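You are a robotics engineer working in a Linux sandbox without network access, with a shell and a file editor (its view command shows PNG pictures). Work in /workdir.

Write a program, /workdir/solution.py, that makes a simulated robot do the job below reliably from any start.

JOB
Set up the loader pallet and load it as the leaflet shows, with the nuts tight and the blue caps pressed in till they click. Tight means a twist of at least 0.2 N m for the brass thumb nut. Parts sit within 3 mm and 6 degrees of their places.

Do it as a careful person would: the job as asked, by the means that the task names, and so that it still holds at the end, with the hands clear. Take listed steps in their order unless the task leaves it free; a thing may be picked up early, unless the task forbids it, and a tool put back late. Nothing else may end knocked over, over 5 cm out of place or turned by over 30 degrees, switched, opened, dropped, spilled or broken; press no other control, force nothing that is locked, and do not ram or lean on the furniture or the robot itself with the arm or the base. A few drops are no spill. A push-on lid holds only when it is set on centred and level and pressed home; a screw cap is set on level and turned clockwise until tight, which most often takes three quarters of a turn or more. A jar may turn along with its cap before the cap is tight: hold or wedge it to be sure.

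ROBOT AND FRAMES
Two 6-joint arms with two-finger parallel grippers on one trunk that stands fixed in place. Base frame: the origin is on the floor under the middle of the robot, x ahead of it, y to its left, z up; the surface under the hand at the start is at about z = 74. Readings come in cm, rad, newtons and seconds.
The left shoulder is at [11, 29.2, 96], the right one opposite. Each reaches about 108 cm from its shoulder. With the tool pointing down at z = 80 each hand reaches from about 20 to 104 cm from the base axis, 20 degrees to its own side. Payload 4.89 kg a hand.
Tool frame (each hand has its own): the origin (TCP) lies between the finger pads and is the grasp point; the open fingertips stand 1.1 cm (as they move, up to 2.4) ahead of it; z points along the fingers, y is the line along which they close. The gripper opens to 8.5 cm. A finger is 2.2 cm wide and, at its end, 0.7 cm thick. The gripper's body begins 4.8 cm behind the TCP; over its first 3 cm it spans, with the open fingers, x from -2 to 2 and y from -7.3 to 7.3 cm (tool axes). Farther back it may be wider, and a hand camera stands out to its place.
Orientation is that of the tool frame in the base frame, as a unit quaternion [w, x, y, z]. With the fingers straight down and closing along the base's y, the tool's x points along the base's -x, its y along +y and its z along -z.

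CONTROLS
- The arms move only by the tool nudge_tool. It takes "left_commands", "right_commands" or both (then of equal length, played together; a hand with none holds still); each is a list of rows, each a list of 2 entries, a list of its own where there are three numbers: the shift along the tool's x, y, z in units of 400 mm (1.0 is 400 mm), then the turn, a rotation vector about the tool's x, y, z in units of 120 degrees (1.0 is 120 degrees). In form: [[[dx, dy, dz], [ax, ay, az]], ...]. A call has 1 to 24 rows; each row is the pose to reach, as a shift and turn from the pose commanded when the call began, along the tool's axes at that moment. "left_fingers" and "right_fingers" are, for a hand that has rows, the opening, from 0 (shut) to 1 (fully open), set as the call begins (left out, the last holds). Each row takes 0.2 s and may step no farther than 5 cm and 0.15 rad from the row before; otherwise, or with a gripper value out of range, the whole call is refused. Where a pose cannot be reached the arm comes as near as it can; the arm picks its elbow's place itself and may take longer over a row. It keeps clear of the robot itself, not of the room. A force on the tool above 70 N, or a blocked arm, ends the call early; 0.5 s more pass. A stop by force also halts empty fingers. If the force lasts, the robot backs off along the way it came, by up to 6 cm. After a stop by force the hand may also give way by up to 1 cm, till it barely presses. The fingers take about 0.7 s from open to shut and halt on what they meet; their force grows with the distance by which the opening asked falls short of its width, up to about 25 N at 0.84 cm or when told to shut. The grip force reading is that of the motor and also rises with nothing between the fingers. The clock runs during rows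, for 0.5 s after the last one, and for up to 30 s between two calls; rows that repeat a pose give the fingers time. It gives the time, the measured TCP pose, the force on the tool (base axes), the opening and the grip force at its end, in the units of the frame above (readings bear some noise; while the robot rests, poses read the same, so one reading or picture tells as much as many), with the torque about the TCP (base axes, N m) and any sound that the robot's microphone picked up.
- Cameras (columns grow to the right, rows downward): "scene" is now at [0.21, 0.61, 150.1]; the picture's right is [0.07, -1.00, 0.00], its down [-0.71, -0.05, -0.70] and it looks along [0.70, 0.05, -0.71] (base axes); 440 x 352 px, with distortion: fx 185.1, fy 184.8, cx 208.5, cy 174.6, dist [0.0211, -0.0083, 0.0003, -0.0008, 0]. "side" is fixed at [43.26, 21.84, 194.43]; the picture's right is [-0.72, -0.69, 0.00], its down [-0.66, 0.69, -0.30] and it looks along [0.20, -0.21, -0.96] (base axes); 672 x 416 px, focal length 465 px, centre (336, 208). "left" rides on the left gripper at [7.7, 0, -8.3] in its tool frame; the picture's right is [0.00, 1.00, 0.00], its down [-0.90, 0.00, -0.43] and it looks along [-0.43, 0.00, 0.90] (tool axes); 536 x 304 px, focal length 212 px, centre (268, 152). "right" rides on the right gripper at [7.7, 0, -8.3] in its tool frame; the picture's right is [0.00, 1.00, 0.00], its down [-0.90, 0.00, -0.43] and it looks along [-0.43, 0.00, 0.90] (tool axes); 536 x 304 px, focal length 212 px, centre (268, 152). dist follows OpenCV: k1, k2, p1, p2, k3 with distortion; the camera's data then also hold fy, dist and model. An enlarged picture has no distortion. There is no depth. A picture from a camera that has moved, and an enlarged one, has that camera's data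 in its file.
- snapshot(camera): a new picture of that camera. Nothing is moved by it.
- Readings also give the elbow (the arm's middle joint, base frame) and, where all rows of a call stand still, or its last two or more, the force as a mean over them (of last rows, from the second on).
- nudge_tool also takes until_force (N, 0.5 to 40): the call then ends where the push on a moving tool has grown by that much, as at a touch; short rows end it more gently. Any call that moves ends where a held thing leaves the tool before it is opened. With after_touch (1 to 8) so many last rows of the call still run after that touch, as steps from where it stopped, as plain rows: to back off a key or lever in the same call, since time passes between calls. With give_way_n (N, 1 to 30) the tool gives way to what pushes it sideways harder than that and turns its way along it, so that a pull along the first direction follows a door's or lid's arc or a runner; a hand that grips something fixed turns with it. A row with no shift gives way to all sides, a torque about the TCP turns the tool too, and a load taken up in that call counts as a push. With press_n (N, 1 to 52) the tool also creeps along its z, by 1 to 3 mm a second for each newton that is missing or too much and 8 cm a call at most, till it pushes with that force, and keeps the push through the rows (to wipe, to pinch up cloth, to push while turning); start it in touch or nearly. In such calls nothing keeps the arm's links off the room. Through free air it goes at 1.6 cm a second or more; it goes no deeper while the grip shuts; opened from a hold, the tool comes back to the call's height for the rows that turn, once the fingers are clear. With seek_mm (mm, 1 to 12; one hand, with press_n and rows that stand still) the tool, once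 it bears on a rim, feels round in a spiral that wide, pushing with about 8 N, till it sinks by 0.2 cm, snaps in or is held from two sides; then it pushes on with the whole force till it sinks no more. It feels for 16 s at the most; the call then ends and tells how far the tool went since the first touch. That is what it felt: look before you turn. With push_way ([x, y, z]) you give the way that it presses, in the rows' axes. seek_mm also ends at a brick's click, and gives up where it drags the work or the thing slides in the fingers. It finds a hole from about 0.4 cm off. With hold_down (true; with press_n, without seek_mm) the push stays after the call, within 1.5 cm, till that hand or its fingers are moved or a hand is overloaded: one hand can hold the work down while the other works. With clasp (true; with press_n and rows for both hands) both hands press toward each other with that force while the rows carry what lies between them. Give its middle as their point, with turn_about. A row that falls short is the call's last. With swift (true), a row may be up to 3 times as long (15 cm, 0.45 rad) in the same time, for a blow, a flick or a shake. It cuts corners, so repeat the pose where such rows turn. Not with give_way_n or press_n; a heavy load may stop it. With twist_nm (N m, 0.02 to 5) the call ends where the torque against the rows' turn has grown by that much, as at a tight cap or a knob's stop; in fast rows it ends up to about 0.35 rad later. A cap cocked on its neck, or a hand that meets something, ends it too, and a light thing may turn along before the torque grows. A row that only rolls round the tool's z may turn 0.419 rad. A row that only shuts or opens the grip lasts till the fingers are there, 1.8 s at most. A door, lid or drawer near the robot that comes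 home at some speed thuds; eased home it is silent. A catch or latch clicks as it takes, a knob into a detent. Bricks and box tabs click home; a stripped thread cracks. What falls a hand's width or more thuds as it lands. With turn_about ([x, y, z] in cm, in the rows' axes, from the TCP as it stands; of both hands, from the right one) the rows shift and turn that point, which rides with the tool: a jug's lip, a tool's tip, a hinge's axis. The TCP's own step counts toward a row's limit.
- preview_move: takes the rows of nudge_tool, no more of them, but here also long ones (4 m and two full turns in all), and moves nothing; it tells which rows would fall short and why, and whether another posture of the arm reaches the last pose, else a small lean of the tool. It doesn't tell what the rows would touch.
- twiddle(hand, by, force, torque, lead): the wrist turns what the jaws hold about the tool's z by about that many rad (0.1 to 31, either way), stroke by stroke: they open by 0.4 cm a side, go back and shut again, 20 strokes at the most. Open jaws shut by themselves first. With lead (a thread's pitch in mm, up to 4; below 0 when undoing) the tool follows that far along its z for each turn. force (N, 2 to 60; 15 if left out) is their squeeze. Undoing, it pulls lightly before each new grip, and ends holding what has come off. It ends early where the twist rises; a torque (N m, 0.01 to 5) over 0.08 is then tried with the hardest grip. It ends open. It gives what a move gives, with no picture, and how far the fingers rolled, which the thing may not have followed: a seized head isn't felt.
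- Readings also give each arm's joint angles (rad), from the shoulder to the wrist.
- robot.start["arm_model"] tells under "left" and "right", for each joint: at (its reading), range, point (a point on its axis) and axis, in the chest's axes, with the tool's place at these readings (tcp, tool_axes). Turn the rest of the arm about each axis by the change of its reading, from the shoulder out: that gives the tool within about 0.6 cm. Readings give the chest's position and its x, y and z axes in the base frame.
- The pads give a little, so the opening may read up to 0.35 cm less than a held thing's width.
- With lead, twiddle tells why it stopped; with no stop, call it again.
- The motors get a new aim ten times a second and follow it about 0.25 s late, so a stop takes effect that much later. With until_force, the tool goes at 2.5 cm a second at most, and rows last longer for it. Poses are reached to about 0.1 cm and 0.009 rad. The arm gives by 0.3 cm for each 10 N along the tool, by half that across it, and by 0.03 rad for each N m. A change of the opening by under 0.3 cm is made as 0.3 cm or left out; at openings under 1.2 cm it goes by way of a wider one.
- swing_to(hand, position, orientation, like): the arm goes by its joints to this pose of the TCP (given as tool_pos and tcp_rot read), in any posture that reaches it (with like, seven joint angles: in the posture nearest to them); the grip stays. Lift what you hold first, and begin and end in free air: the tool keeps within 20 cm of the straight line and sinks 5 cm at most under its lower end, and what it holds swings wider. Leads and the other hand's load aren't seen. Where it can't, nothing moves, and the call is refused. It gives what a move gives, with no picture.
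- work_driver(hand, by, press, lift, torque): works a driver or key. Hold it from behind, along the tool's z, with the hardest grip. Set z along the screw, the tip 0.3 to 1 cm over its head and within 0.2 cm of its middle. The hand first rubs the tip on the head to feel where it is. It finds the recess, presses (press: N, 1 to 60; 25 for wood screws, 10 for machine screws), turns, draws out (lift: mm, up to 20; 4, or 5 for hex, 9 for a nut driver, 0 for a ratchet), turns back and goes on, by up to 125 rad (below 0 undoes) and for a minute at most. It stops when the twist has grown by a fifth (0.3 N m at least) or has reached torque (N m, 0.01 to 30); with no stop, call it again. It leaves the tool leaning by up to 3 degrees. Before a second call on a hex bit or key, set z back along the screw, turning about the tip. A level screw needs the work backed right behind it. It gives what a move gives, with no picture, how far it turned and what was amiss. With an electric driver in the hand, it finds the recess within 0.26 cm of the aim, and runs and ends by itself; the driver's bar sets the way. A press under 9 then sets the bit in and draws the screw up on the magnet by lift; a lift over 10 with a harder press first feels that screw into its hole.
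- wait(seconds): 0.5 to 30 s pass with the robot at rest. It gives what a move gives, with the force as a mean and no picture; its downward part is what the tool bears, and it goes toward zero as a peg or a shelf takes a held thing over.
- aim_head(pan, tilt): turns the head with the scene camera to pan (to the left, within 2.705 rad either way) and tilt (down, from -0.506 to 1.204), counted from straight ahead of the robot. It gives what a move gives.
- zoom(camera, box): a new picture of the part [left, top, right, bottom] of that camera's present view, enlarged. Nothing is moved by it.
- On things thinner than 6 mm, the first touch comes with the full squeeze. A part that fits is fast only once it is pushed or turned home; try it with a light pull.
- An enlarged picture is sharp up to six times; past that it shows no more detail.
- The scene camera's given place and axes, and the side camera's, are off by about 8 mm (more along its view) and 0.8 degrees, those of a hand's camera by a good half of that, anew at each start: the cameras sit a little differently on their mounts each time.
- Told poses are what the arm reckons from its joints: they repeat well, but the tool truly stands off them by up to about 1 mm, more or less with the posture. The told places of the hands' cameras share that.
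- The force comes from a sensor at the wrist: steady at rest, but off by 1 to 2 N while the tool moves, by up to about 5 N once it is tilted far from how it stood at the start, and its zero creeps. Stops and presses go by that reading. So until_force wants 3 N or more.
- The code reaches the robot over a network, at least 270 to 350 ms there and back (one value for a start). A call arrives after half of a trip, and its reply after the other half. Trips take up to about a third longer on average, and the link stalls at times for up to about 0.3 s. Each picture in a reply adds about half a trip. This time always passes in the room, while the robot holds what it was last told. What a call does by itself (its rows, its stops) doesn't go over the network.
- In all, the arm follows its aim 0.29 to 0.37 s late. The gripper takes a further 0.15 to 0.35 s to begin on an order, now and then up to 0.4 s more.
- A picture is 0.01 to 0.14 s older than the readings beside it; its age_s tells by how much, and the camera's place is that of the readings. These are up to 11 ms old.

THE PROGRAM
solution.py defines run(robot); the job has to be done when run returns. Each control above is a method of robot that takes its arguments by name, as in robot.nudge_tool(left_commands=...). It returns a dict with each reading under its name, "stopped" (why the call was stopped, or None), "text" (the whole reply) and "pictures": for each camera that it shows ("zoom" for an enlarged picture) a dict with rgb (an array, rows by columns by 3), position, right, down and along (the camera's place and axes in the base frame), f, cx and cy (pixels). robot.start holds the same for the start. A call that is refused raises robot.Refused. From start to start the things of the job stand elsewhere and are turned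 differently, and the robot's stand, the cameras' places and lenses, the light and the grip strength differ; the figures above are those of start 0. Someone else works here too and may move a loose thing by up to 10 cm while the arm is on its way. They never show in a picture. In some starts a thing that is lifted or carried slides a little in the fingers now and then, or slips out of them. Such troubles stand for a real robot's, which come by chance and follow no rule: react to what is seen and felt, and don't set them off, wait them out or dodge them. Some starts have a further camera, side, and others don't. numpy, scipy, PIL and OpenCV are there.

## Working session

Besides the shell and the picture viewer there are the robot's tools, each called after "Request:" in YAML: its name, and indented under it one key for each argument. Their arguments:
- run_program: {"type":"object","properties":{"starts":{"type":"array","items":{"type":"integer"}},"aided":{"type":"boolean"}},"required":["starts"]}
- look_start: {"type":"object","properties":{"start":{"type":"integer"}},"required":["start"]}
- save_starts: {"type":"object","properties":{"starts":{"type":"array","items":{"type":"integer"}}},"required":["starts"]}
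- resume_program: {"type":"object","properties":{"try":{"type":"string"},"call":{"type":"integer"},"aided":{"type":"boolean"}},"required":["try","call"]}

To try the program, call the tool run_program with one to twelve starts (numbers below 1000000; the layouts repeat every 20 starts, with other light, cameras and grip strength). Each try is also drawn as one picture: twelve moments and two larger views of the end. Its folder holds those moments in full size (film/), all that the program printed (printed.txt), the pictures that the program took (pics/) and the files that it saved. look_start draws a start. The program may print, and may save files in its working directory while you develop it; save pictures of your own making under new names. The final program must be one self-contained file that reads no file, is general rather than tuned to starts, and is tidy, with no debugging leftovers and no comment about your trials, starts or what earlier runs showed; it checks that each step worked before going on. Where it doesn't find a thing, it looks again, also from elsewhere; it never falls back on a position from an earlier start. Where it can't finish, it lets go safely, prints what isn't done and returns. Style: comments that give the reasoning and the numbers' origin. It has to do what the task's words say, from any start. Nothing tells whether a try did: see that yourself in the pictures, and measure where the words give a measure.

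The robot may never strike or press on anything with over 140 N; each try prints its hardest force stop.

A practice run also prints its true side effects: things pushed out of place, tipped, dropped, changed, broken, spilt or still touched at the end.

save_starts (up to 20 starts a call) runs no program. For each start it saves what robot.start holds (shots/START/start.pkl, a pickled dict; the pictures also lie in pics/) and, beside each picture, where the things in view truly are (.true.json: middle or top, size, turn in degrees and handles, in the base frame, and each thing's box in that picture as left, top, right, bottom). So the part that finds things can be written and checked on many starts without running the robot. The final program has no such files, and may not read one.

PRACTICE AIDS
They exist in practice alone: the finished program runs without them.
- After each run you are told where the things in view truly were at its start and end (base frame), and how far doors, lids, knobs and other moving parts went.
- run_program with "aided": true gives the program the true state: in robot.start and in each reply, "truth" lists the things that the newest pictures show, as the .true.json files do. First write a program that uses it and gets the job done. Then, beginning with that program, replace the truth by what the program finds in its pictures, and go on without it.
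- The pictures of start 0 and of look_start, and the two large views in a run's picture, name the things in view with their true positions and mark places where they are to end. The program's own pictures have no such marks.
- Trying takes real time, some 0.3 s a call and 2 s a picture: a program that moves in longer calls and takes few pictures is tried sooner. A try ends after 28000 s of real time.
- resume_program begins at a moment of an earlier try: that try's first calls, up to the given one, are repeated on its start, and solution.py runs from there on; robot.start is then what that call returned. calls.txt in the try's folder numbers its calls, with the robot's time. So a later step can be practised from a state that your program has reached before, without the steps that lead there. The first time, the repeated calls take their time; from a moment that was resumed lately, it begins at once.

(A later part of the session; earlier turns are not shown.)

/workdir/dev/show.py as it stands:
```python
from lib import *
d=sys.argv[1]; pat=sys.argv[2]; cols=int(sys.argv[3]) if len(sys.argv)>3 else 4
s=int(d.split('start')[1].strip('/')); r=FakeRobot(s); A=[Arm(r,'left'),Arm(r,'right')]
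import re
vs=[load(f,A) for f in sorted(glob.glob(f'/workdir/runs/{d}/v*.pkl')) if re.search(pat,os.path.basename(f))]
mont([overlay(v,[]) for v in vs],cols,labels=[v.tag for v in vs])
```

```bash
cd /workdir && mkdir -p dev/snap && cp -r src dev/snap/015 && grep -n "#" runs/015_start21/moves.txt | sed -n '/STEP plate/,$p' | grep -v "TWIST\|STEP" | cut -c1-175 | head -60; cd dev; ls ../runs/015_start21 | grep "^v0[5-9]" | tr '\n' ' '
```

```text
100:   # PICK plate left cost 0.00 [48.63 28.01 74.66] shift [0.02 0.02 0.05] seen True kept True bbbccchhhmnnnnpp
106:   # HOLD 052_place plate steady [ 0.06 -0.02  0.    0.   -0.    0.21] loose [0.04 0.01 0.06 0.3  0.18 0.17] [0.68 0.72 0.82]
107:   # SITE 052_place spaced pallet [ 0.   -0.03  0.    0.   -0.    0.15] [0.71 0.27]
110:   # INSERT plate gap -0.04 F [-0.7  0.8 -0.5]
114:   # PLACED 053_place plate [ 0.07 -0.   -0.07 -0.01 -0.14  0.05] [0.82 0.99]
118:   # PICK plate right cost 0.05 [59.8  -9.03 75.07] shift [-0.04  0.1  -0.07] seen True kept True bbbccchhhmnnnnp
124:   # PRINT the right arm was stopped: stopped in row 9 (right hand): the held thing left the tool; the commanded pose is now the measured one
126:   # PRINT a plate has left the fingers
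131:   # PICK plate right cost 0.03 [ 62.21 -10.35  75.12] shift [-0.02  0.03 -0.01] seen True kept True bbbccchhhmnnnnp
137:   # HOLD 058_place plate steady [ 0.04  0.01  0.    0.    0.   -0.02] loose [ 0.08 -0.    0.05  0.57 -1.11 -0.66] [0.11 0.11 0.13]
138:   # SITE 058_place spaced pallet [-0.01  0.04  0.    0.    0.    0.04] [0.52 0.3 ]
143:   # INSERT plate gap 0.73 F [ 0.6  0.3 -1.2]
144:   # PRINT a plate did not go in
147:   # HOLD 059_place plate steady [ 0.04  0.03  0.   -0.   -0.   -0.91] loose [ 0.2   0.03  0.13 -0.2  -2.77 -2.44] [0.28 0.35 0.83]
148:   # SITE 059_place spaced pallet [-0.03  0.08 -0.    0.   -0.    0.06] [0.56 0.35]
151:   # INSERT plate gap -0.05 F [0.9 0.5 1.6]
155:   # PLACED 060_place plate [-0.03  0.07 -0.1   0.01 -0.11  0.08] [0.88 0.96]
159:   # PICK nut left cost 0.00 [62.93 29.2  74.  ] shift [0.06 0.02 0.  ] seen True kept True bbbccchhhmnnnn
165:   # HOLD 062_place nut steady [ 0.05 -0.    0.    0.    0.   -0.  ] loose [-0.02 -0.    0.13  0.01 -0.86 -0.  ] [0.44 0.48 0.5 ]
166:   # SITE 062_place stud tip [-0.01 -0.02 -0.    0.   -0.    0.  ] [0.67 1.  ]
170:   # INSERT nut gap 0.03 F [-0.7  0.9  0.4]
174:   # PULL -0.8 [ 0.4  0.2 -5.6]
227:   # PLACED 063_place nut [-0.02 -0.02  0.    0.   -0.   -0.  ] [0.55 1.  ]
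230:   # PICK nut left cost 0.00 [63.85 42.46 74.  ] shift [ 0.01 -0.04 -0.  ] seen True kept True bbbccchhhmnnn
236:   # PRINT the left arm was stopped: stopped in row 11 (left hand): the held thing left the tool; the commanded pose is now the measured one
238:   # PRINT a nut has left the fingers
243:   # PICK nut left cost 0.99 [82.67 11.97 74.  ] shift [ 0.11  0.08 -0.  ] seen True kept True bbbccchhhmnnnp
250:   # HOLD 068_place nut steady [ 0.03 -0.    0.   -0.   -0.   -0.  ] loose [-0.03 -0.01  0.12  0.01 -1.47 -0.  ] [0.51 0.56 0.57]
251:   # SITE 068_place stud tip [-0.01 -0.02 -0.   -0.   -0.    0.  ] [0.6 1. ]
255:   # INSERT nut gap 0.08 F [0.4 0.3 1.1]
259:   # PULL -0.1 [ 0.5  0.8 -5. ]
333:   # PLACED 069_place nut [-0.01  0.01  0.    0.   -0.    0.01] [0.54 1.  ]
336:   # PICK blank left cost 0.00 [76.12 19.18 74.  ] shift [-0.09 -0.03 -0.  ] seen True kept True bbbccchhhmnnp
338:   # PICK blank left cost 0.00 [76.12 19.17 74.  ] shift [ 0.01 -0.01 -0.  ] seen True kept True bbbccchhhmnnp
344:   # HOLD 072_set_aside blank steady [ 0.05  0.02  0.   -0.   -0.   -0.  ] loose [-0.1  -0.    0.17 -0.05 -0.01  0.  ] [0.57 0.58 0.58]
351:   # PICK blank left cost 0.00 [74.03 31.13 74.  ] shift [-0.08  0.03 -0.  ] seen True kept True bbbccchhhmnnp
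357:   # HOLD 074_set_aside blank steady [ 0.03 -0.    0.   -0.   -0.    0.  ] loose [-0.12 -0.01  0.17 -0.07 -0.23 -0.  ] [0.6  0.6  0.62]
364:   # PICK blank left cost 0.00 [60.44 32.53 74.  ] shift [ 0.09 -0.02 -0.01] seen True kept True bbbccchhhmnnp
370:   # HOLD 076_set_aside blank steady [ 0.13  0.01  0.   -0.   -0.    0.  ] loose [-0.03 -0.    0.18  0.07 -0.48  0.  ] [0.47 0.58 0.59]
377:   # PICK blank left cost 0.00 [60.42 44.58 74.  ] shift [ 0.04  0.06 -0.04] seen True kept True bbbccchhhmnnp
381:   # PRINT the left arm was stopped: stopped in row 3 (left hand): the held thing left the tool; the commanded pose is now the measured one
383:   # PRINT a blank has left the fingers
388:   # PICK blank left cost 0.00 [60.77 44.16 74.  ] shift [-0.04 -0.07 -0.  ] seen True kept True bbbccchhhmnnp
394:   # HOLD 081_set_aside blank steady [ 0.04 -0.    0.    0.   -0.    0.  ] loose [-0.1  -0.    0.18  0.01 -0.03 -0.  ] [0.66 0.67 0.7 ]
401:   # PICK blank left cost 0.00 [58.  32.6 74. ] shift [ 0.05  0.02 -0.01] seen True kept True bbbccchhhmnnp
407:   # PRINT the left arm was stopped: stopped in row 4 (left hand): the held thing left the tool; the commanded pose is now the measured one
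409:   # PRINT a blank has left the fingers
414:   # PICK blank left cost 0.00 [57.74 32.74 74.  ] shift [-0.    0.04 -0.  ] seen True kept True bbbccchhhmnnp
420:   # HOLD 086_set_aside blank steady [ 0.15  0.01  0.   -0.   -0.   -0.  ] loose [-0.01 -0.    0.18  0.07 -0.32  0.  ] [0.48 0.64 0.68]
427:   # PICK blank left cost 0.00 [72.42 32.64 74.  ] shift [0.06 0.   0.02] seen True kept True bbbccchhhmnnp
433:   # HOLD 088_set_aside blank steady [ 0.07  0.    0.    0.   -0.    0.  ] loose [-0.08 -0.    0.18  0.04 -0.15  0.  ] [0.61 0.63 0.67]
440:   # PICK blank left cost 0.00 [61.71 37.36 74.  ] shift [ 0.1  0.  -0. ] seen True kept True bbbccchhhmnnp
446:   # HOLD 090_set_aside blank steady [ 0.03  0.01  0.   -0.   -0.    0.  ] loose [-0.09 -0.    0.15 -0.05  0.1  -0.  ] [0.65 0.65 0.67]
453:   # PICK blank left cost 0.00 [72.41 32.6  74.  ] shift [-0.02  0.02  0.02] seen True kept True bbbccchhhmnnp
459:   # HOLD 092_set_aside blank steady [-0.01 -0.    0.   -0.   -0.    0.  ] loose [-0.14 -0.01  0.17 -0.07  0.1  -0.  ] [0.64 0.64 0.67]
466:   # PICK blank left cost 0.00 [61.58 43.43 74.  ] shift [ 0.01  0.02 -0.02] seen True kept True bbbccchhhmnnp
472:   # HOLD 094_set_aside blank steady [ 0.07  0.01  0.    0.   -0.   -0.  ] loose [-0.08  0.    0.18  0.2  -0.01 -0.  ] [0.64 0.66 0.68]
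479:   # PICK blank left cost 0.00 [58.07 31.43 74.  ] shift [ 0.03 -0.01 -0.04] seen True kept True bbbccchhhmnnp
485:   # HOLD 096_set_aside blank steady [ 0.04  0.01  0.   -0.   -0.    0.  ] loose [-0.08  0.01  0.16  0.18  0.01 -0.  ] [0.64 0.65 0.67]
492:   # PICK blank left cost 0.00 [72.35 32.51 74.  ] shift [ 0.03 -0.05  0.01] seen True kept True bbbccchhhmnnp
v050_place.pkl v051_pick.pkl v052_place.pkl v053_place.pkl v054_pick.pkl v055_look.pkl v056_look.pkl v057_pick.pkl v058_place.pkl v059_place.pkl v060_place.pkl v061_pick.pkl v062_place.pkl v063_place.pkl v064_pick.pkl v065_look.pkl v066_look.pkl v067_pick.pkl v068_place.pkl v069_place.pkl v070_pick.pkl v071_pick.pkl v072_set_aside.pkl v073_pick.pkl v074_set_aside.pkl v075_pick.pkl v076_set_aside.pkl v077_pick.pkl v078_look.pkl v079_look.pkl v080_pick.pkl v081_set_aside.pkl v082_pick.pkl v083_look.pkl v084_look.pkl v085_pick.pkl v086_set_aside.pkl v087_pick.pkl v088_set_aside.pkl v089_pick.pkl v090_set_aside.pkl v091_pick.pkl v092_set_aside.pkl v093_pick.pkl v094_set_aside.pkl v095_pick.pkl v096_set_aside.pkl v097_pick.pkl v098_set_aside.pkl v099_pick.pkl 
```

```bash
cd /workdir/dev; python3 show.py 015_start21 'v0(55|57|58|59|65|66|67|78|79)' 3; cp /tmp/a.png /tmp/b.png;  python3 show.py 015_start20 'v0(62|63|67|68|69|83)' 3
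```

```text
(no output)
```

View /tmp/b.png

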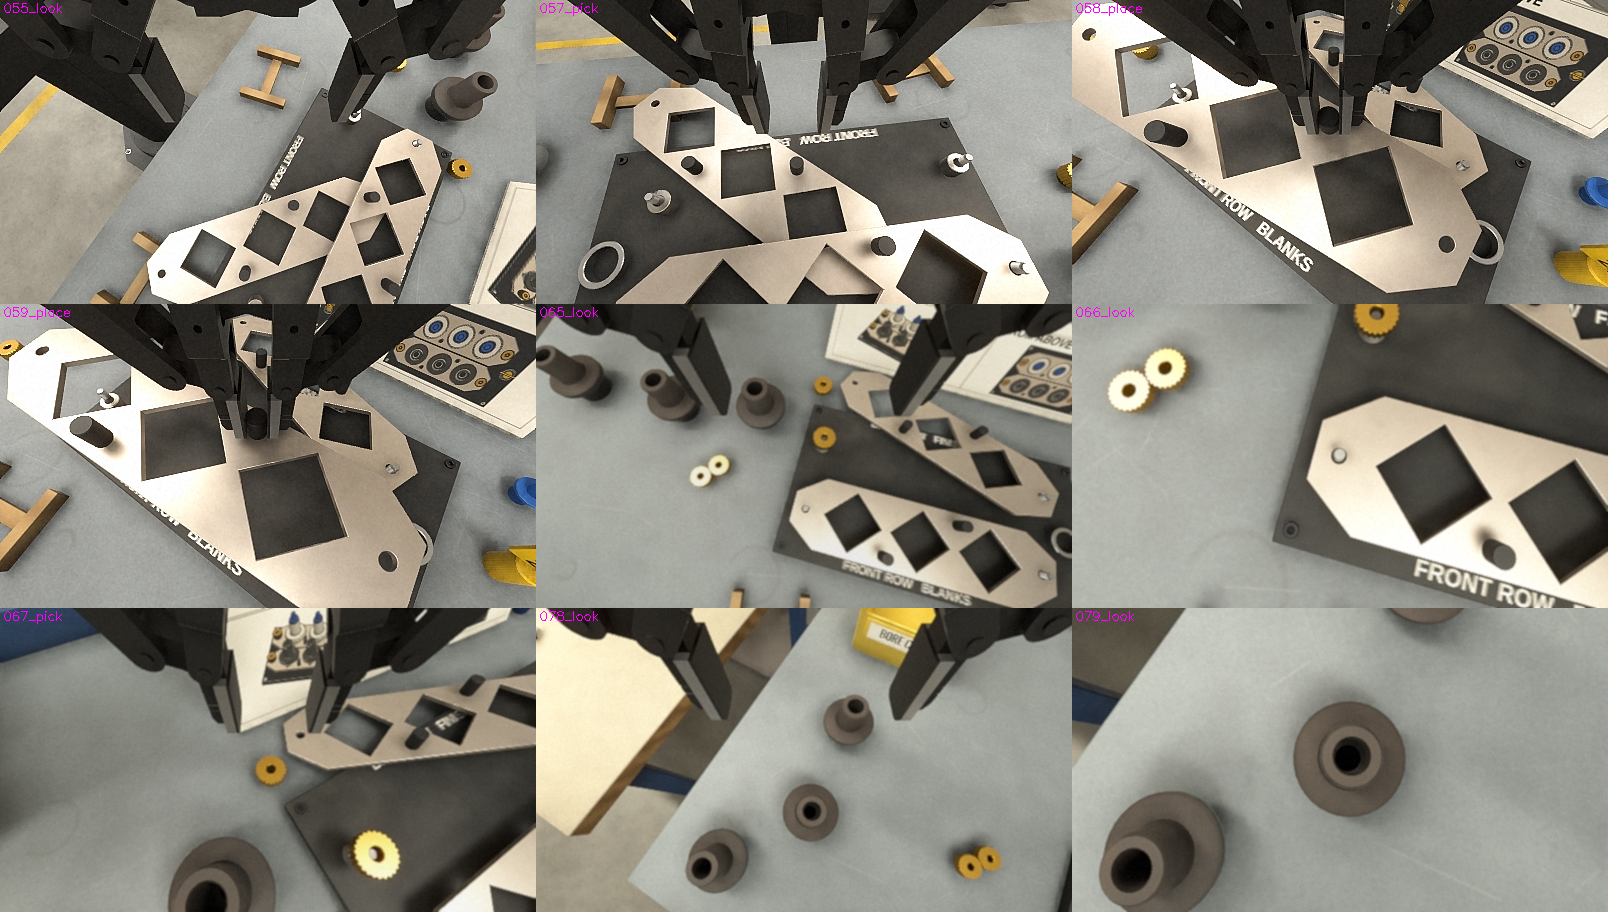

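View /tmp/a.png

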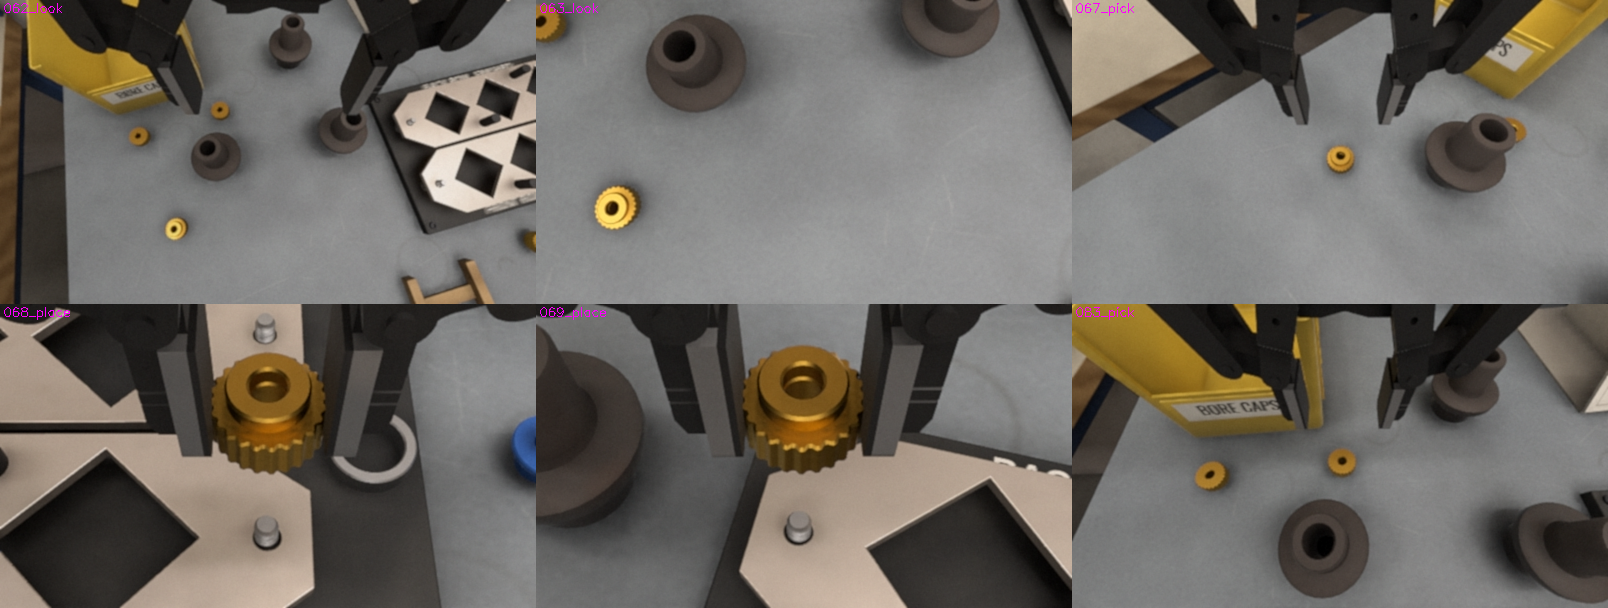

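```bash
cd /workdir && grep -n -B3 -A6 "fingers met" runs/015_start36/moves.txt | cut -c1-210; sed -n '/STEP marker/,$p' runs/015_start36/moves.txt | cut -c1-200 | head -24;  sed -n '/STEP marker/,$p' runs/015_start36/moves.txt | grep "HOLD\|INSERT" | cut -c1-200; grep -h "HOLD.*plate" runs/015*/moves.txt | cut -c20-200
```

```text
518-1101.4 r follow<travel<hover rows 4 op 3.2  -> [83.24, -52.57, 88.18] err [-0.02, -0.02, 0.03] roll 1.62 F [-0.3, 0.1, 1.1] Mz -0.04 w 3.24  
519-   # PICK cap right cost 0.02 [ 83.27 -52.6   74.  ] shift [ 0.01 -0.05  0.  ] seen True kept True bbbcm
520-1107.1 r feel<pick<step rows 21 op None {'until_force': 4.0} -> [83.32, -52.64, 80.26] err [0.05, -0.04, 2.27] roll 1.62 F [-0.1, 0.3, 0.7] Mz -0.04 w 3.24 stopped in row 19 (right hand): the force on the t
521:   # PRINT the fingers met something on their way to a cap
522-   # STEP cap view 86 cpu 82
523-1109.8 r follow<travel<look rows 8 op 8.5  -> [84.65, -47.3, 94.5] err [-0.03, 0.03, 0.11] roll 1.49 F [-1.0, 0.1, 1.8] Mz -0.02 w 8.50  
524-   # STEP cap view 88 cpu 83
525-1113.6 r follow<travel<hover rows 2 op 3.2  -> [83.28, -52.56, 88.15] err [0.03, 0.04, -0.0] roll 1.62 F [0.0, 0.7, 1.3] Mz -0.04 w 3.21  
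526-   # PICK cap right cost 0.30 [ 83.24 -52.56  74.  ] shift [-0.01  0.05 -0.  ] seen True kept True bbbcm
527-1120.0 r feel<pick<step rows 21 op None {'until_force': 4.0} -> [83.23, -52.61, 77.98] err [-0.01, -0.05, -0.01] roll 1.62 F [-0.6, 0.8, 2.8] Mz 0.00 w 3.21  
   # STEP marker view 100 cpu 89
1249.3 r follow<travel<hover rows 9 op 2.2  -> [55.06, -39.63, 88.29] err [0.1, -0.03, 0.06] roll 0.08 F [0.1, 0.7, 1.1] Mz -0.04 w 2.16  
   # PICK marker right cost 0.02 [ 55.05 -39.57  74.  ] shift [ 0.09  0.03 -0.  ] seen True kept True m
1255.1 r feel<pick<step rows 17 op None {'until_force': 4.0} -> [55.05, -39.59, 79.84] err [-0.0, -0.02, 0.0] roll 0.09 F [-0.4, 0.0, 1.5] Mz -0.01 w 2.16  
1257.2 r grip<pick<step rows 2 op 0  -> [55.05, -39.59, 79.82] err [-0.0, -0.02, -0.02] roll 0.10 F [-0.3, -0.1, 1.3] Mz -0.01 w 0.39  
1258.8 r follow<rise<pick rows 3 op None  -> [55.05, -39.61, 82.84] err [-0.0, -0.04, 0.0] roll 0.10 F [0.1, 0.6, 0.6] Mz -0.03 w 0.39  
   # STEP marker view 101 cpu 90
1263.2 r follow<travel<hover rows 17 op None  -> [58.96, -31.79, 91.61] err [-0.01, 0.05, -0.02] roll 1.63 F [0.0, 0.2, 0.6] Mz -0.03 w 0.39  
   # HOLD 101_place marker steady [ 0.12 -0.02  0.   -0.   -0.   -0.  ] loose [-0.19 -0.02  0.07 -0.16  2.95 -0.  ] [0.75 0.7  0.79]
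   # SITE 101_place socket [ 0.01 -0.02 -0.    0.    0.    0.  ] [0.91 1.  ]
1268.7 r feel<insert<place rows 19 op None {'until_force': 4.0} -> [58.92, -31.74, 82.34] err [-0.04, -0.0, 0.01] roll 1.63 F [-0.2, 0.3, 1.3] Mz -0.02 w 0.39  
1271.2 r feel<insert<place rows 8 op None {'until_force': 5.0} -> [58.96, -31.78, 81.29] err [-0.0, -0.04, 0.49] roll 1.63 F [0.5, -0.2, 1.7] Mz -0.02 w 0.39 stopped in row 8 (right hand): the force o
1288.9 r press<insert<place rows 5 op None {'press_n': 8, 'push_way': [-0.0014124223142717395, 0.0014164235106299053, 0.999997999401821], 'seek_mm': 4} -> [59.14, -31.95, 81.27] err [0.18, -0.17, -0.0
1290.4 r feel<insert<place rows 3 op None {'until_force': 5.0} -> [59.13, -31.92, 81.28] err [-0.01, 0.03, 0.48] roll 1.63 F [-4.1, 3.9, 2.4] Mz -0.04 w 0.39 stopped in row 3 (right hand): the force o
   # INSERT marker gap 0.33 F [-4.1  3.9  2.4]
   # PRINT a marker did not go in
   # STEP marker view 102 cpu 90
1292.5 r follow<travel<hover rows 5 op None  -> [59.06, -31.84, 91.62] err [0.11, -0.12, -0.01] roll 1.63 F [0.2, 0.1, 0.9] Mz -0.05 w 0.39  
   # HOLD 102_place marker steady [ 0. -0.  0. -0. -0. -0.] loose [-0.29 -0.01  0.04 -0.31  2.93 -0.  ] [0.7  0.71 0.77]
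   # SITE 102_place socket [ 0.03 -0.03 -0.    0.   -0.   -0.  ] [0.92 1.  ]
1298.0 r feel<insert<place rows 19 op None {'until_force': 4.0} -> [59.07, -31.77, 82.35] err [0.09, -0.02, 0.02] roll 1.63 F [0.0, -0.2, 1.3] Mz -0.01 w 0.39  
1300.4 r feel<insert<place rows 8 op None {'until_force': 5.0} -> [59.03, -31.78, 81.28] err [0.05, -0.03, 0.48] roll 1.63 F [0.1, -0.2, 2.3] Mz -0.03 w 0.39 stopped in row 8 (right hand): the force o
1307.2 r press<insert<place rows 5 op None {'press_n': 8, 'push_way': [-1.997772483987477e-06, 0.0028268480644078778, 0.9999960044550326], 'seek_mm': 4} -> [58.9, -31.97, 81.29] err [-0.13, -0.19, 0.0
1308.7 r feel<insert<place rows 3 op None {'until_force': 5.0} -> [58.92, -31.95, 81.28] err [0.02, 0.02, 0.48] roll 1.66 F [1.0, 0.2, 1.1] Mz -0.03 w 0.39 stopped in row 3 (right hand): the force on 
   # HOLD 101_place marker steady [ 0.12 -0.02  0.   -0.   -0.   -0.  ] loose [-0.19 -0.02  0.07 -0.16  2.95 -0.  ] [0.75 0.7  0.79]
   # INSERT marker gap 0.33 F [-4.1  3.9  2.4]
   # HOLD 102_place marker steady [ 0. -0.  0. -0. -0. -0.] loose [-0.29 -0.01  0.04 -0.31  2.93 -0.  ] [0.7  0.71 0.77]
   # INSERT marker gap 0.33 F [1.  0.2 1.1]
   # HOLD 103_place marker steady [ 0.  0.  0. -0. -0. -0.] loose [-0.3  -0.01  0.05 -0.31  3.01  0.  ] [0.69 0.69 0.77]
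   # INSERT marker gap 0.32 F [0.9 0.6 1.4]
   # HOLD 104_place marker steady [-0.   -0.01  0.   -0.   -0.   -0.  ] loose [-0.32 -0.02  0.07 -0.34  3.13  0.  ] [0.71 0.7  0.76]
   # INSERT marker gap 0.35 F [-0.3 -0.6  1.8]
   # HOLD 105_place marker steady [-0.01  0.01  0.   -0.   -0.   -0.  ] loose [-0.33 -0.01  0.09 -0.38  3.04  0.  ] [0.7  0.69 0.78]
   # INSERT marker gap 0.32 F [1.1 0.5 1.4]
   # HOLD 106_place marker steady [ 0.  0.  0. -0. -0. -0.] loose [-0.33 -0.02  0.09 -0.41  3.14  0.  ] [0.68 0.68 0.79]
   # INSERT marker gap 0.18 F [ 0.5 -2.4  7.8]
side plate steady [-0.03 -0.02 -0.    0.    0.    0.06] loose [-0.03  0.01 -0.03  0.34 -0.15  0.09] [0.81 0.82 0.83]
 plate steady [-0.05  0.01  0.   -0.   -0.    0.79] loose [-0.03  0.03  0.12  0.74 -0.43  0.71] [0.64 0.66 0.85]
 plate steady [-0.01 -0.   -0.    0.    0.    0.01] loose [-0.    0.01 -0.02  0.15 -0.14  0.03] [0.83 0.83 0.83]
 plate steady [ 0.06 -0.02  0.    0.   -0.    0.21] loose [0.04 0.01 0.06 0.3  0.18 0.17] [0.68 0.72 0.82]
 plate steady [ 0.04  0.01  0.    0.    0.   -0.02] loose [ 0.08 -0.    0.05  0.57 -1.11 -0.66] [0.11 0.11 0.13]
 plate steady [ 0.04  0.03  0.   -0.   -0.   -0.91] loose [ 0.2   0.03  0.13 -0.2  -2.77 -2.44] [0.28 0.35 0.83]
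 plate steady [-0.07 -0.01 -0.   -0.    0.   -0.13] loose [-0.07 -0.01 -0.04  0.06  0.11 -0.08] [0.77 0.83 0.84]
 plate steady [ 0.06 -0.02 -0.   -0.   -0.    0.09] loose [ 0.1  -0.   -0.03  0.34 -0.67  0.12] [0.8  0.78 0.79]
side plate steady [ 0.02  0.01 -0.   -0.    0.    0.11] loose [ 0.04  0.01 -0.04  0.08  0.04  0.18] [0.83 0.84 0.85]
 plate steady [ 0.07 -0.02  0.    0.    0.   -0.35] loose [ 0.05 -0.01  0.02  0.03  0.18 -0.37] [0.72 0.85 0.86]
 plate steady [-0.01 -0.01 -0.    0.    0.   -0.18] loose [-0.   -0.   -0.03  0.19 -0.19 -0.15] [0.85 0.86 0.86]
 plate steady [ 0.02 -0.05  0.    0.    0.    0.61] loose [ 0.03 -0.   -0.03  0.51 -0.4   0.69] [0.73 0.79 0.81]
 plate steady [-0.03 -0.02  0.    0.    0.   -1.16] loose [-0.07  0.03  0.04  0.52  0.95 -2.43] [0.27 0.41 0.85]
 plate steady [ 0.02 -0.01 -0.   -0.   -0.   -0.2 ] loose [ 0.02  0.    0.31  0.27  0.25 -0.22] [0.52 0.52 0.86]
 plate steady [ 0.03 -0.01 -0.    0.    0.    0.1 ] loose [ 0.01 -0.   -0.01  0.04  0.26  0.14] [0.81 0.81 0.82]
 plate steady [-0.01  0.    0.    0.    0.   -0.12] loose [-0.01  0.02  0.    0.18 -0.09 -0.13] [0.82 0.82 0.83]
 plate steady [ 0.03 -0.03  0.    0.    0.   -0.3 ] loose [ 0.03  0.01  0.    0.35 -0.03 -0.27] [0.69 0.73 0.76]
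 plate steady [ 0.09 -0.03  0.    0.    0.    1.07] loose [ 0.1   0.    0.01  0.38 -0.36  1.04] [0.61 0.79 0.82]
 plate steady [ 0.01  0.02 -0.   -0.    0.   -0.04] loose [ 0.03  0.   -0.07  0.12  0.03 -0.01] [0.78 0.79 0.82]
 plate steady [ 0.03 -0.01  0.    0.    0.   -0.09] loose [ 0.    0.01  0.03  0.04  0.13 -0.17] [0.8  0.83 0.86]
 plate steady [-0.04 -0.01  0.    0.    0.    0.06] loose [-0.04  0.01 -0.02  0.3  -0.19  0.09] [0.78 0.8  0.81]
 plate steady [-0.01 -0.06  0.    0.    0.   -0.3 ] loose [ 0.03 -0.05  0.44 -0.08 -0.61 -0.42] [0.33 0.33 0.6 ]
 plate steady [-0.02 -0.03  0.    0.    0.    0.19] loose [-0.02  0.01  0.    0.35 -0.08  0.21] [0.74 0.77 0.8 ]
```

```bash
cd /workdir; wc -l src/*.py; cat src/a_geometry.py
```

```text
  349 src/a_geometry.py
  286 src/b_vision.py
  188 src/c_motion.py
  155 src/d_scene.py
  163 src/e_finding.py
  179 src/f_planning.py
  156 src/g_rig.py
  339 src/h_job.py
 1815 total
"""Sets up the loader pallet and loads it in the leaflet's order.

Spacers, pocket plates, thumb nuts, finished hubs (back row), blue caps, cast
blanks (front row), lot marker.  Every part has an edge model that is fitted to
the hand cameras' pictures: to find it, to see how it lies in the fingers, and
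to check it at its place.  Lengths are in cm, angles in rad, poses 4 x 4.
"""
import copy
import itertools

import cv2
import numpy as np
from scipy import ndimage
from scipy.spatial import cKDTree
from scipy.spatial.transform import Rotation


class Trouble(Exception):
    """A step did not work out; the caller may look again and repeat it."""


class Stuck(Exception):
    """There is no way to go on."""


# ------------------------------------------------------------------- poses

UP = np.array([0.0, 0.0, 1.0])
DOWN = np.diag([-1.0, 1.0, -1.0, 1.0])   # fingers down, closing along y


def frame(position=(0, 0, 0), turn=(0, 0, 0)):
    """Pose, or array of poses, from positions and rotation vectors."""
    position, turn = np.broadcast_arrays(np.array(position, float), np.array(turn, float))
    pose = np.tile(np.eye(4), position.shape[:-1] + (1, 1))
    matrices = Rotation.from_rotvec(turn.reshape(-1, 3).copy()).as_matrix()
    pose[..., :3, :3] = matrices.reshape(position.shape + (3,))
    pose[..., :3, 3] = position
    return pose


def spin(yaw):
    return frame(turn=np.multiply.outer(yaw, UP))


def lean(tilt):
    """Tool orientation with the fingers leaning toward +x by tilt."""
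    return frame(turn=np.multiply.outer(tilt, [0, -1, 0])) @ DOWN


def raised(pose, height):
    return frame(np.multiply.outer(height, UP)) @ pose


def invert(pose):
    return np.linalg.inv(pose)


def apply(pose, points):
    return np.asarray(points, float) @ np.swapaxes(pose[..., :3, :3], -1, -2) + pose[..., None, :3, 3]


def spot(pose, point):
    return pose[..., :3, :3] @ np.asarray(point, float) + pose[..., :3, 3]


def turn_of(pose):
    return Rotation.from_matrix(pose[..., :3, :3]).as_rotvec()


def yaw_of(pose):
    return np.arctan2(pose[..., 1, 0], pose[..., 0, 0])


def tilt_of(pose):
    return np.arccos(np.clip(pose[..., 2, 2], -1, 1))


def wrap(angle):
    return (angle + np.pi) % (2 * np.pi) - np.pi


def length(vectors):
    return np.linalg.norm(vectors, axis=-1)


def unit(vectors):
    return vectors / (length(vectors)[..., None] + 1e-12)


def lattice(*axes):
    """All combinations of the axes' values, one to a row."""
    return np.stack(np.meshgrid(*axes, indexing='ij'), -1).reshape(-1, len(axes)).astype(float)


def span(half, step):
    count = int(round(half / step))
    return np.arange(-count, count + 1) * step


def ring_of(radius, count):
    angles = np.arange(count) * 2 * np.pi / count
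    return radius * np.stack([np.cos(angles), np.sin(angles)], 1)


def rectangle(x0, x1, y0, y1):
    return [(x0, y0), (x1, y0), (x1, y1), (x0, y1)]


def along_loop(loop, step):
    """Evenly spread points on a polygon's sides, and the sides' directions."""
    points, directions = [], []
    for a, b in zip(loop, np.roll(loop, -1, 0)):
        count = max(1, int(round(length(b - a) / step)))
        points.append(a + np.outer((np.arange(count) + 0.5) / count, b - a))
        directions.append(np.tile(unit(b - a), (count, 1)))
    return np.vstack(points), np.vstack(directions)


def at_height(points, z):
    return np.column_stack([points, np.full(len(points), float(z))])


# ------------------------------------------------------------------ shapes

class Section:
    """A plane region, shrunk by a hair so that its own border lies outside."""

    def __init__(self, loops):
        corners = np.vstack(loops)
        self.scale = min(100.0, 1500 / np.ptp(corners, axis=0).max())
        self.origin = corners.min(0) - 3 / self.scale
        size = np.ceil(np.ptp(corners, axis=0) * self.scale).astype(int) + 7
        mask = np.zeros(size[::-1], np.uint8)
        cv2.fillPoly(mask, [np.round((loop - self.origin) * self.scale).astype(np.int32) for loop in loops], 1)
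        self.mask = cv2.erode(mask, np.ones((5, 5), np.uint8)) > 0

    def holds(self, a, b):
        rows, columns = self.mask.shape
        column = np.clip(np.round((a - self.origin[0]) * self.scale), 0, columns - 1).astype(int)
        row = np.clip(np.round((b - self.origin[1]) * self.scale), 0, rows - 1).astype(int)
        return self.mask[row, column]


class Turned:
    """A solid of revolution about z; the profile lists (radius, height) anticlockwise."""

    def __init__(self, profile, at=(0, 0, 0)):
        self.profile, self.pose = np.array(profile, float), frame(at)
        solid_core = np.outer(self.profile[:, 0] == 0, [0.1, 0])   # the axis is no border
        self.section = Section([self.profile - solid_core])

    def contains(self, points):
        return self.section.holds(length(points[..., :2]), points[..., 2])

    def edges(self, eye):
        """The profile's circles, and the flanks' outlines as seen from the eye."""
        points, directions = [], []
        for (r, z), (r2, z2) in zip(self.profile, np.roll(self.profile, -1, 0)):
            if r > 0:
                circle = ring_of(r, int(np.clip(40 * r, 24, 64)))
                points.append(at_height(circle, z))
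                directions.append(at_height(circle[:, ::-1] * [-1, 1] / r, 0))
            if z2 - z > 0.3:
                grazing = (r + (r2 - r) * (eye[2] - z) / (z2 - z)) / (length(eye[:2]) + 1e-6)
                for side in (-1, 1) if abs(grazing) < 0.95 else ():
                    angle = np.arctan2(eye[1], eye[0]) + side * np.arccos(grazing)
                    a, b = np.array([[r, r, z], [r2, r2, z2]]) * [np.cos(angle), np.sin(angle), 1]
                    count = int((z2 - z) / 0.2)
                    points.append(a + np.outer((np.arange(count) + 0.5) / count, b - a))
                    directions.append(np.tile(unit(b - a), (count, 1)))
        return np.vstack(points), np.vstack(directions)

    def skin(self):
        outline = np.vstack([self.profile, along_loop(self.profile, 0.8)[0]])
        points = np.vstack([at_height(ring_of(r, int(14 * r) + 1), z) for r, z in outline])
        return points[np.unique(np.round(points / 0.25), axis=0, return_index=True)[1]]


class Slab:
    """Polygons (an outline, then its holes) drawn out from one height to another."""

    def __init__(self, loops, bottom, top, step, pose=np.eye(4)):
        self.loops = [np.array(loop, float) for loop in loops]
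        self.bottom, self.top, self.step, self.pose = bottom, top, step, pose
        self.section = Section(self.loops)
        sides = [along_loop(loop, step) for loop in self.loops]
        self.rim, self.rim_directions = (np.vstack(part) for part in zip(*sides))

    def contains(self, points):
        between = (points[..., 2] > self.bottom + 0.02) & (points[..., 2] < self.top - 0.02)
        return between & self.section.holds(points[..., 0], points[..., 1])

    def edges(self, eye):
        points = [at_height(self.rim, self.top), at_height(self.rim, self.bottom)]
        directions = [at_height(self.rim_directions, 0)] * 2
        if self.top - self.bottom > 2:
            for z in np.arange(self.bottom + self.step / 2, self.top, self.step):
                points.append(at_height(self.loops[0], z))
                directions.append(np.tile(UP, (len(self.loops[0]), 1)))
        return np.vstack(points), np.vstack(directions)

    def skin(self):
        low, high = self.loops[0].min(0), self.loops[0].max(0)
        face = lattice(np.arange(low[0], high[0], self.step), np.arange(low[1], high[1], self.step))
        face = face[self.section.holds(face[:, 0], face[:, 1])]
        levels = np.arange(self.top, self.bottom, -1.5)
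        return np.vstack([at_height(face, self.top)] + [at_height(self.rim, z) for z in levels])


class Shape:
    """A rigid thing made of solids."""

    # Steps along a line of sight: fine near the edge, then as far as the tallest part.
    STEPS = np.r_[np.arange(0.04, 0.5, 0.04), np.arange(0.5, 9, 0.15)]

    def __init__(self, *solids):
        self.solids = solids
        self.skin = np.vstack([apply(solid.pose, solid.skin()) for solid in solids])
        self.low, self.high = self.skin.min(0), self.skin.max(0)
        self.radius = length(self.skin[:, :2]).max()
        self.middle = np.array([0, 0, (self.low[2] + self.high[2]) / 2])

    def contains(self, points):
        return np.any([solid.contains(apply(invert(solid.pose), points)) for solid in self.solids], 0)

    def edges(self, eye):
        """Points on the edges that show from the eye, and the edges' directions."""
        points, directions = [], []
        for solid in self.solids:
            p, d = solid.edges(spot(invert(solid.pose), eye))
            points.append(apply(solid.pose, p))
            directions.append(d @ solid.pose[:3, :3].T)
        points, directions = np.vstack(points), np.vstack(directions)
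        sight = points[:, None] + self.STEPS[:, None] * unit(eye - points)[:, None]
        shown = ~self.contains(sight).any(1)
        return points[shown], directions[shown]


def cylinder(radius, bottom, top, at=(0, 0, 0)):
    return Turned([(0, bottom), (radius, bottom), (radius, top), (0, top)], at)


# The sizes below were measured in enlarged hand-camera pictures.  A part's
# origin is the middle of its underside.  The pallet's origin is on its top,
# amid the studs; x runs along it toward the ring, y toward the back row.
TABLE_Z = 74.0
PALLET_THICK, SPACER_HIGH, PLATE_THICK, HUB_HIGH = 1.2, 1.5, 0.5, 7.2
STUD_X, ROW_Y, STUD_HIGH, RING_X, RING_HIGH = 13.8, 4.4, 2.92, 17.9, 0.88
POCKETS_X = (-8.0, 0.0, 8.0)
POST = np.array([4.0, 2.8])
CAP_PLUG = 1.12                     # how far a clicked cap reaches into the hub
PALLET_OUTLINE = rectangle(-16.41, 19.96, -10.43, 10.43)
STUDS = [(x, y) for y in (ROW_Y, -ROW_Y) for x in (-STUD_X, STUD_X)]


def stud(at=(0, 0, 0), bottom=0.0):
    return Turned([(0, bottom), (0.4, bottom), (0.4, STUD_HIGH - 0.1), (0.3, STUD_HIGH), (0, STUD_HIGH)], at)


def spacer(at=(0, 0, 0)):
    return Turned([(0.45, 0), (1, 0), (1, 1.43), (0.94, 1.5), (0.5, 1.5), (0.44, 1.44)], at)


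def socket(at=(0, 0, 0)):
    return Turned([(1.26, 0), (1.69, 0), (1.69, RING_HIGH), (1.26, RING_HIGH)], at)


PLATE_BODY = Slab(
    [[(15.3, -1.8), (15.3, 1.8), (12, 4.2), (-12, 4.2), (-15.3, 1.8), (-15.3, -1.8), (-12, -4.2), (12, -4.2)]]
    + [ring_of(3.54, 4) + (x, 0) for x in POCKETS_X]
    + [ring_of(0.463, 20) + (x, 0) for x in (-STUD_X, STUD_X)], 0, PLATE_THICK, 0.5)
PALLET_BODY = Slab([PALLET_OUTLINE], -PALLET_THICK, 0, 0.6)
PALLET_FITTINGS = [stud((x, y, 0)) for x, y in STUDS] + [socket((RING_X, 0, 0))]

SHAPES = {
    'spacer': Shape(spacer()),
    'nut': Shape(Turned([(0.44, 0), (0.97, 0), (0.97, 0.5), (1.36, 0.53), (1.36, 1.54), (1.3, 1.6),
                         (0.48, 1.6), (0.43, 1.54)])),
    'cap': Shape(Turned([(0, 0), (0.93, 0), (0.95, CAP_PLUG), (1.48, CAP_PLUG), (1.48, 1.4), (0.69, 1.4),
                         (0.69, 2.9), (0, 2.9)])),
    'hub': Shape(Turned([(1, 0), (2.3, 0), (2.3, 2.6), (3.3, 2.6), (3.3, 3.3), (3.05, 3.6), (1.8, 3.63),
                         (1.6, 3.85), (1.6, 7.08), (1.5, 7.2), (1.1, 7.2), (1, 7.08)])),
    'blank': Shape(Turned([(0.95, 0), (2.28, 0), (2.34, 2.65), (3.34, 2.65), (3.35, 3.5), (1.9, 3.8),
                           (1.7, 4), (1.63, 7.15), (1.5, 7.3), (0.98, 7.3)])),
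    'marker': Shape(cylinder(1.19, 0, 2.8), Slab([rectangle(-2, 2, -0.2, 0.2)], 2.8, 5.8, 0.3)),
    'plate': Shape(PLATE_BODY, *[cylinder(0.6, 0.5, 2.3, (*(side * POST), 0)) for side in (-1, 1)]),
    'pallet': Shape(PALLET_BODY, *PALLET_FITTINGS),
    'outline': Shape(PALLET_BODY),
    'fittings': Shape(*PALLET_FITTINGS),
    'stud': Shape(stud()),
    'stud tip': Shape(stud(bottom=SPACER_HIGH + PLATE_THICK)),
    'spaced pallet': Shape(PALLET_BODY, *PALLET_FITTINGS, *[spacer((x, y, 0)) for x, y in STUDS]),
    'socket': Shape(socket()),
    # An A3 sheet that leans back on a stand; the origin is the middle of its lower edge.
    'leaflet': Shape(Slab([rectangle(-21.1, 21.1, 0, 29.7)], -0.2, 0, 1.0, frame(turn=(np.radians(58.5), 0, 0)))),
    'bin': Shape(Slab([rectangle(-7.4, 7.4, -11.2, 11.2)], 0, 12.8, 1.0)),
}


# ----------------------------------------------------------------- gripper

FULL_OPENING = 8.5
PAD_HALF = 1.1
# The hand camera in the tool frame as the robot's description gives it; its
# axes are the picture's right, down and the line of sight.
CAMERA_PITCH = np.arcsin(0.4303)
CAMERA_MOUNT = frame((7.7, 0, -8.29), (0, -CAMERA_PITCH, 0)) @ spin(np.pi / 2)


def fingertip(opening):
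    """How far the tips stand ahead of the TCP: they swing on 5.7 cm links."""
    return np.sqrt(5.715 ** 2 - (opening / 2 - 0.5) ** 2) - 3.27


def hand_boxes(opening):
    """The gripper as boxes (low corner, high corner) in the tool frame; the fingers come first."""
    y, z = opening / 2, fingertip(opening)
    finger = [((-PAD_HALF, y, z - 3.8), (PAD_HALF, y + 0.7, z)),               # pad
              ((-PAD_HALF, y + 0.7, z - 4.3), (PAD_HALF, y + 1.3, z - 0.6)),   # its back
              ((-2, y, -5), (2, y + 3.1, z - 4.2))]                            # knuckle
    other = [((a[0], -b[1], a[2]), (b[0], -a[1], b[2])) for a, b in finger]
    body = [((-2, -7.3, -11), (2, 7.3, -4.8)),         # outer links
            ((-3.8, -4.2, -22), (3.8, 4.2, -7.8)),     # housing
            ((-5.5, -1.8, -16), (0, 1.8, -8.3)),       # plug
            ((0, -2.3, -16), (9.8, 2.3, -7.4))]        # camera
    return np.array(finger + other + body, float)


def box_distance(points, boxes):
    """Distance from each point to the nearest box; below zero inside one."""
    nearest = np.inf
    for low, high in boxes:
        outside = np.maximum(low - points, points - high)
        nearest = np.minimum(nearest, length(np.maximum(outside, 0)) + np.minimum(outside.max(-1), 0))
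    return nearest


def sight_blocked(eye, points, boxes):
    """Whether the line from the eye to each point passes through a box."""
    rate = 1 / (points - eye + 1e-9)
    blocked = np.zeros(points.shape[:-1], bool)
    for low, high in boxes:
        a, b = (low - eye) * rate, (high - eye) * rate
        enters, leaves = np.minimum(a, b).max(-1), np.maximum(a, b).min(-1)
        blocked |= (enters < leaves) & (leaves > 0) & (enters < 1)
    return blocked
```

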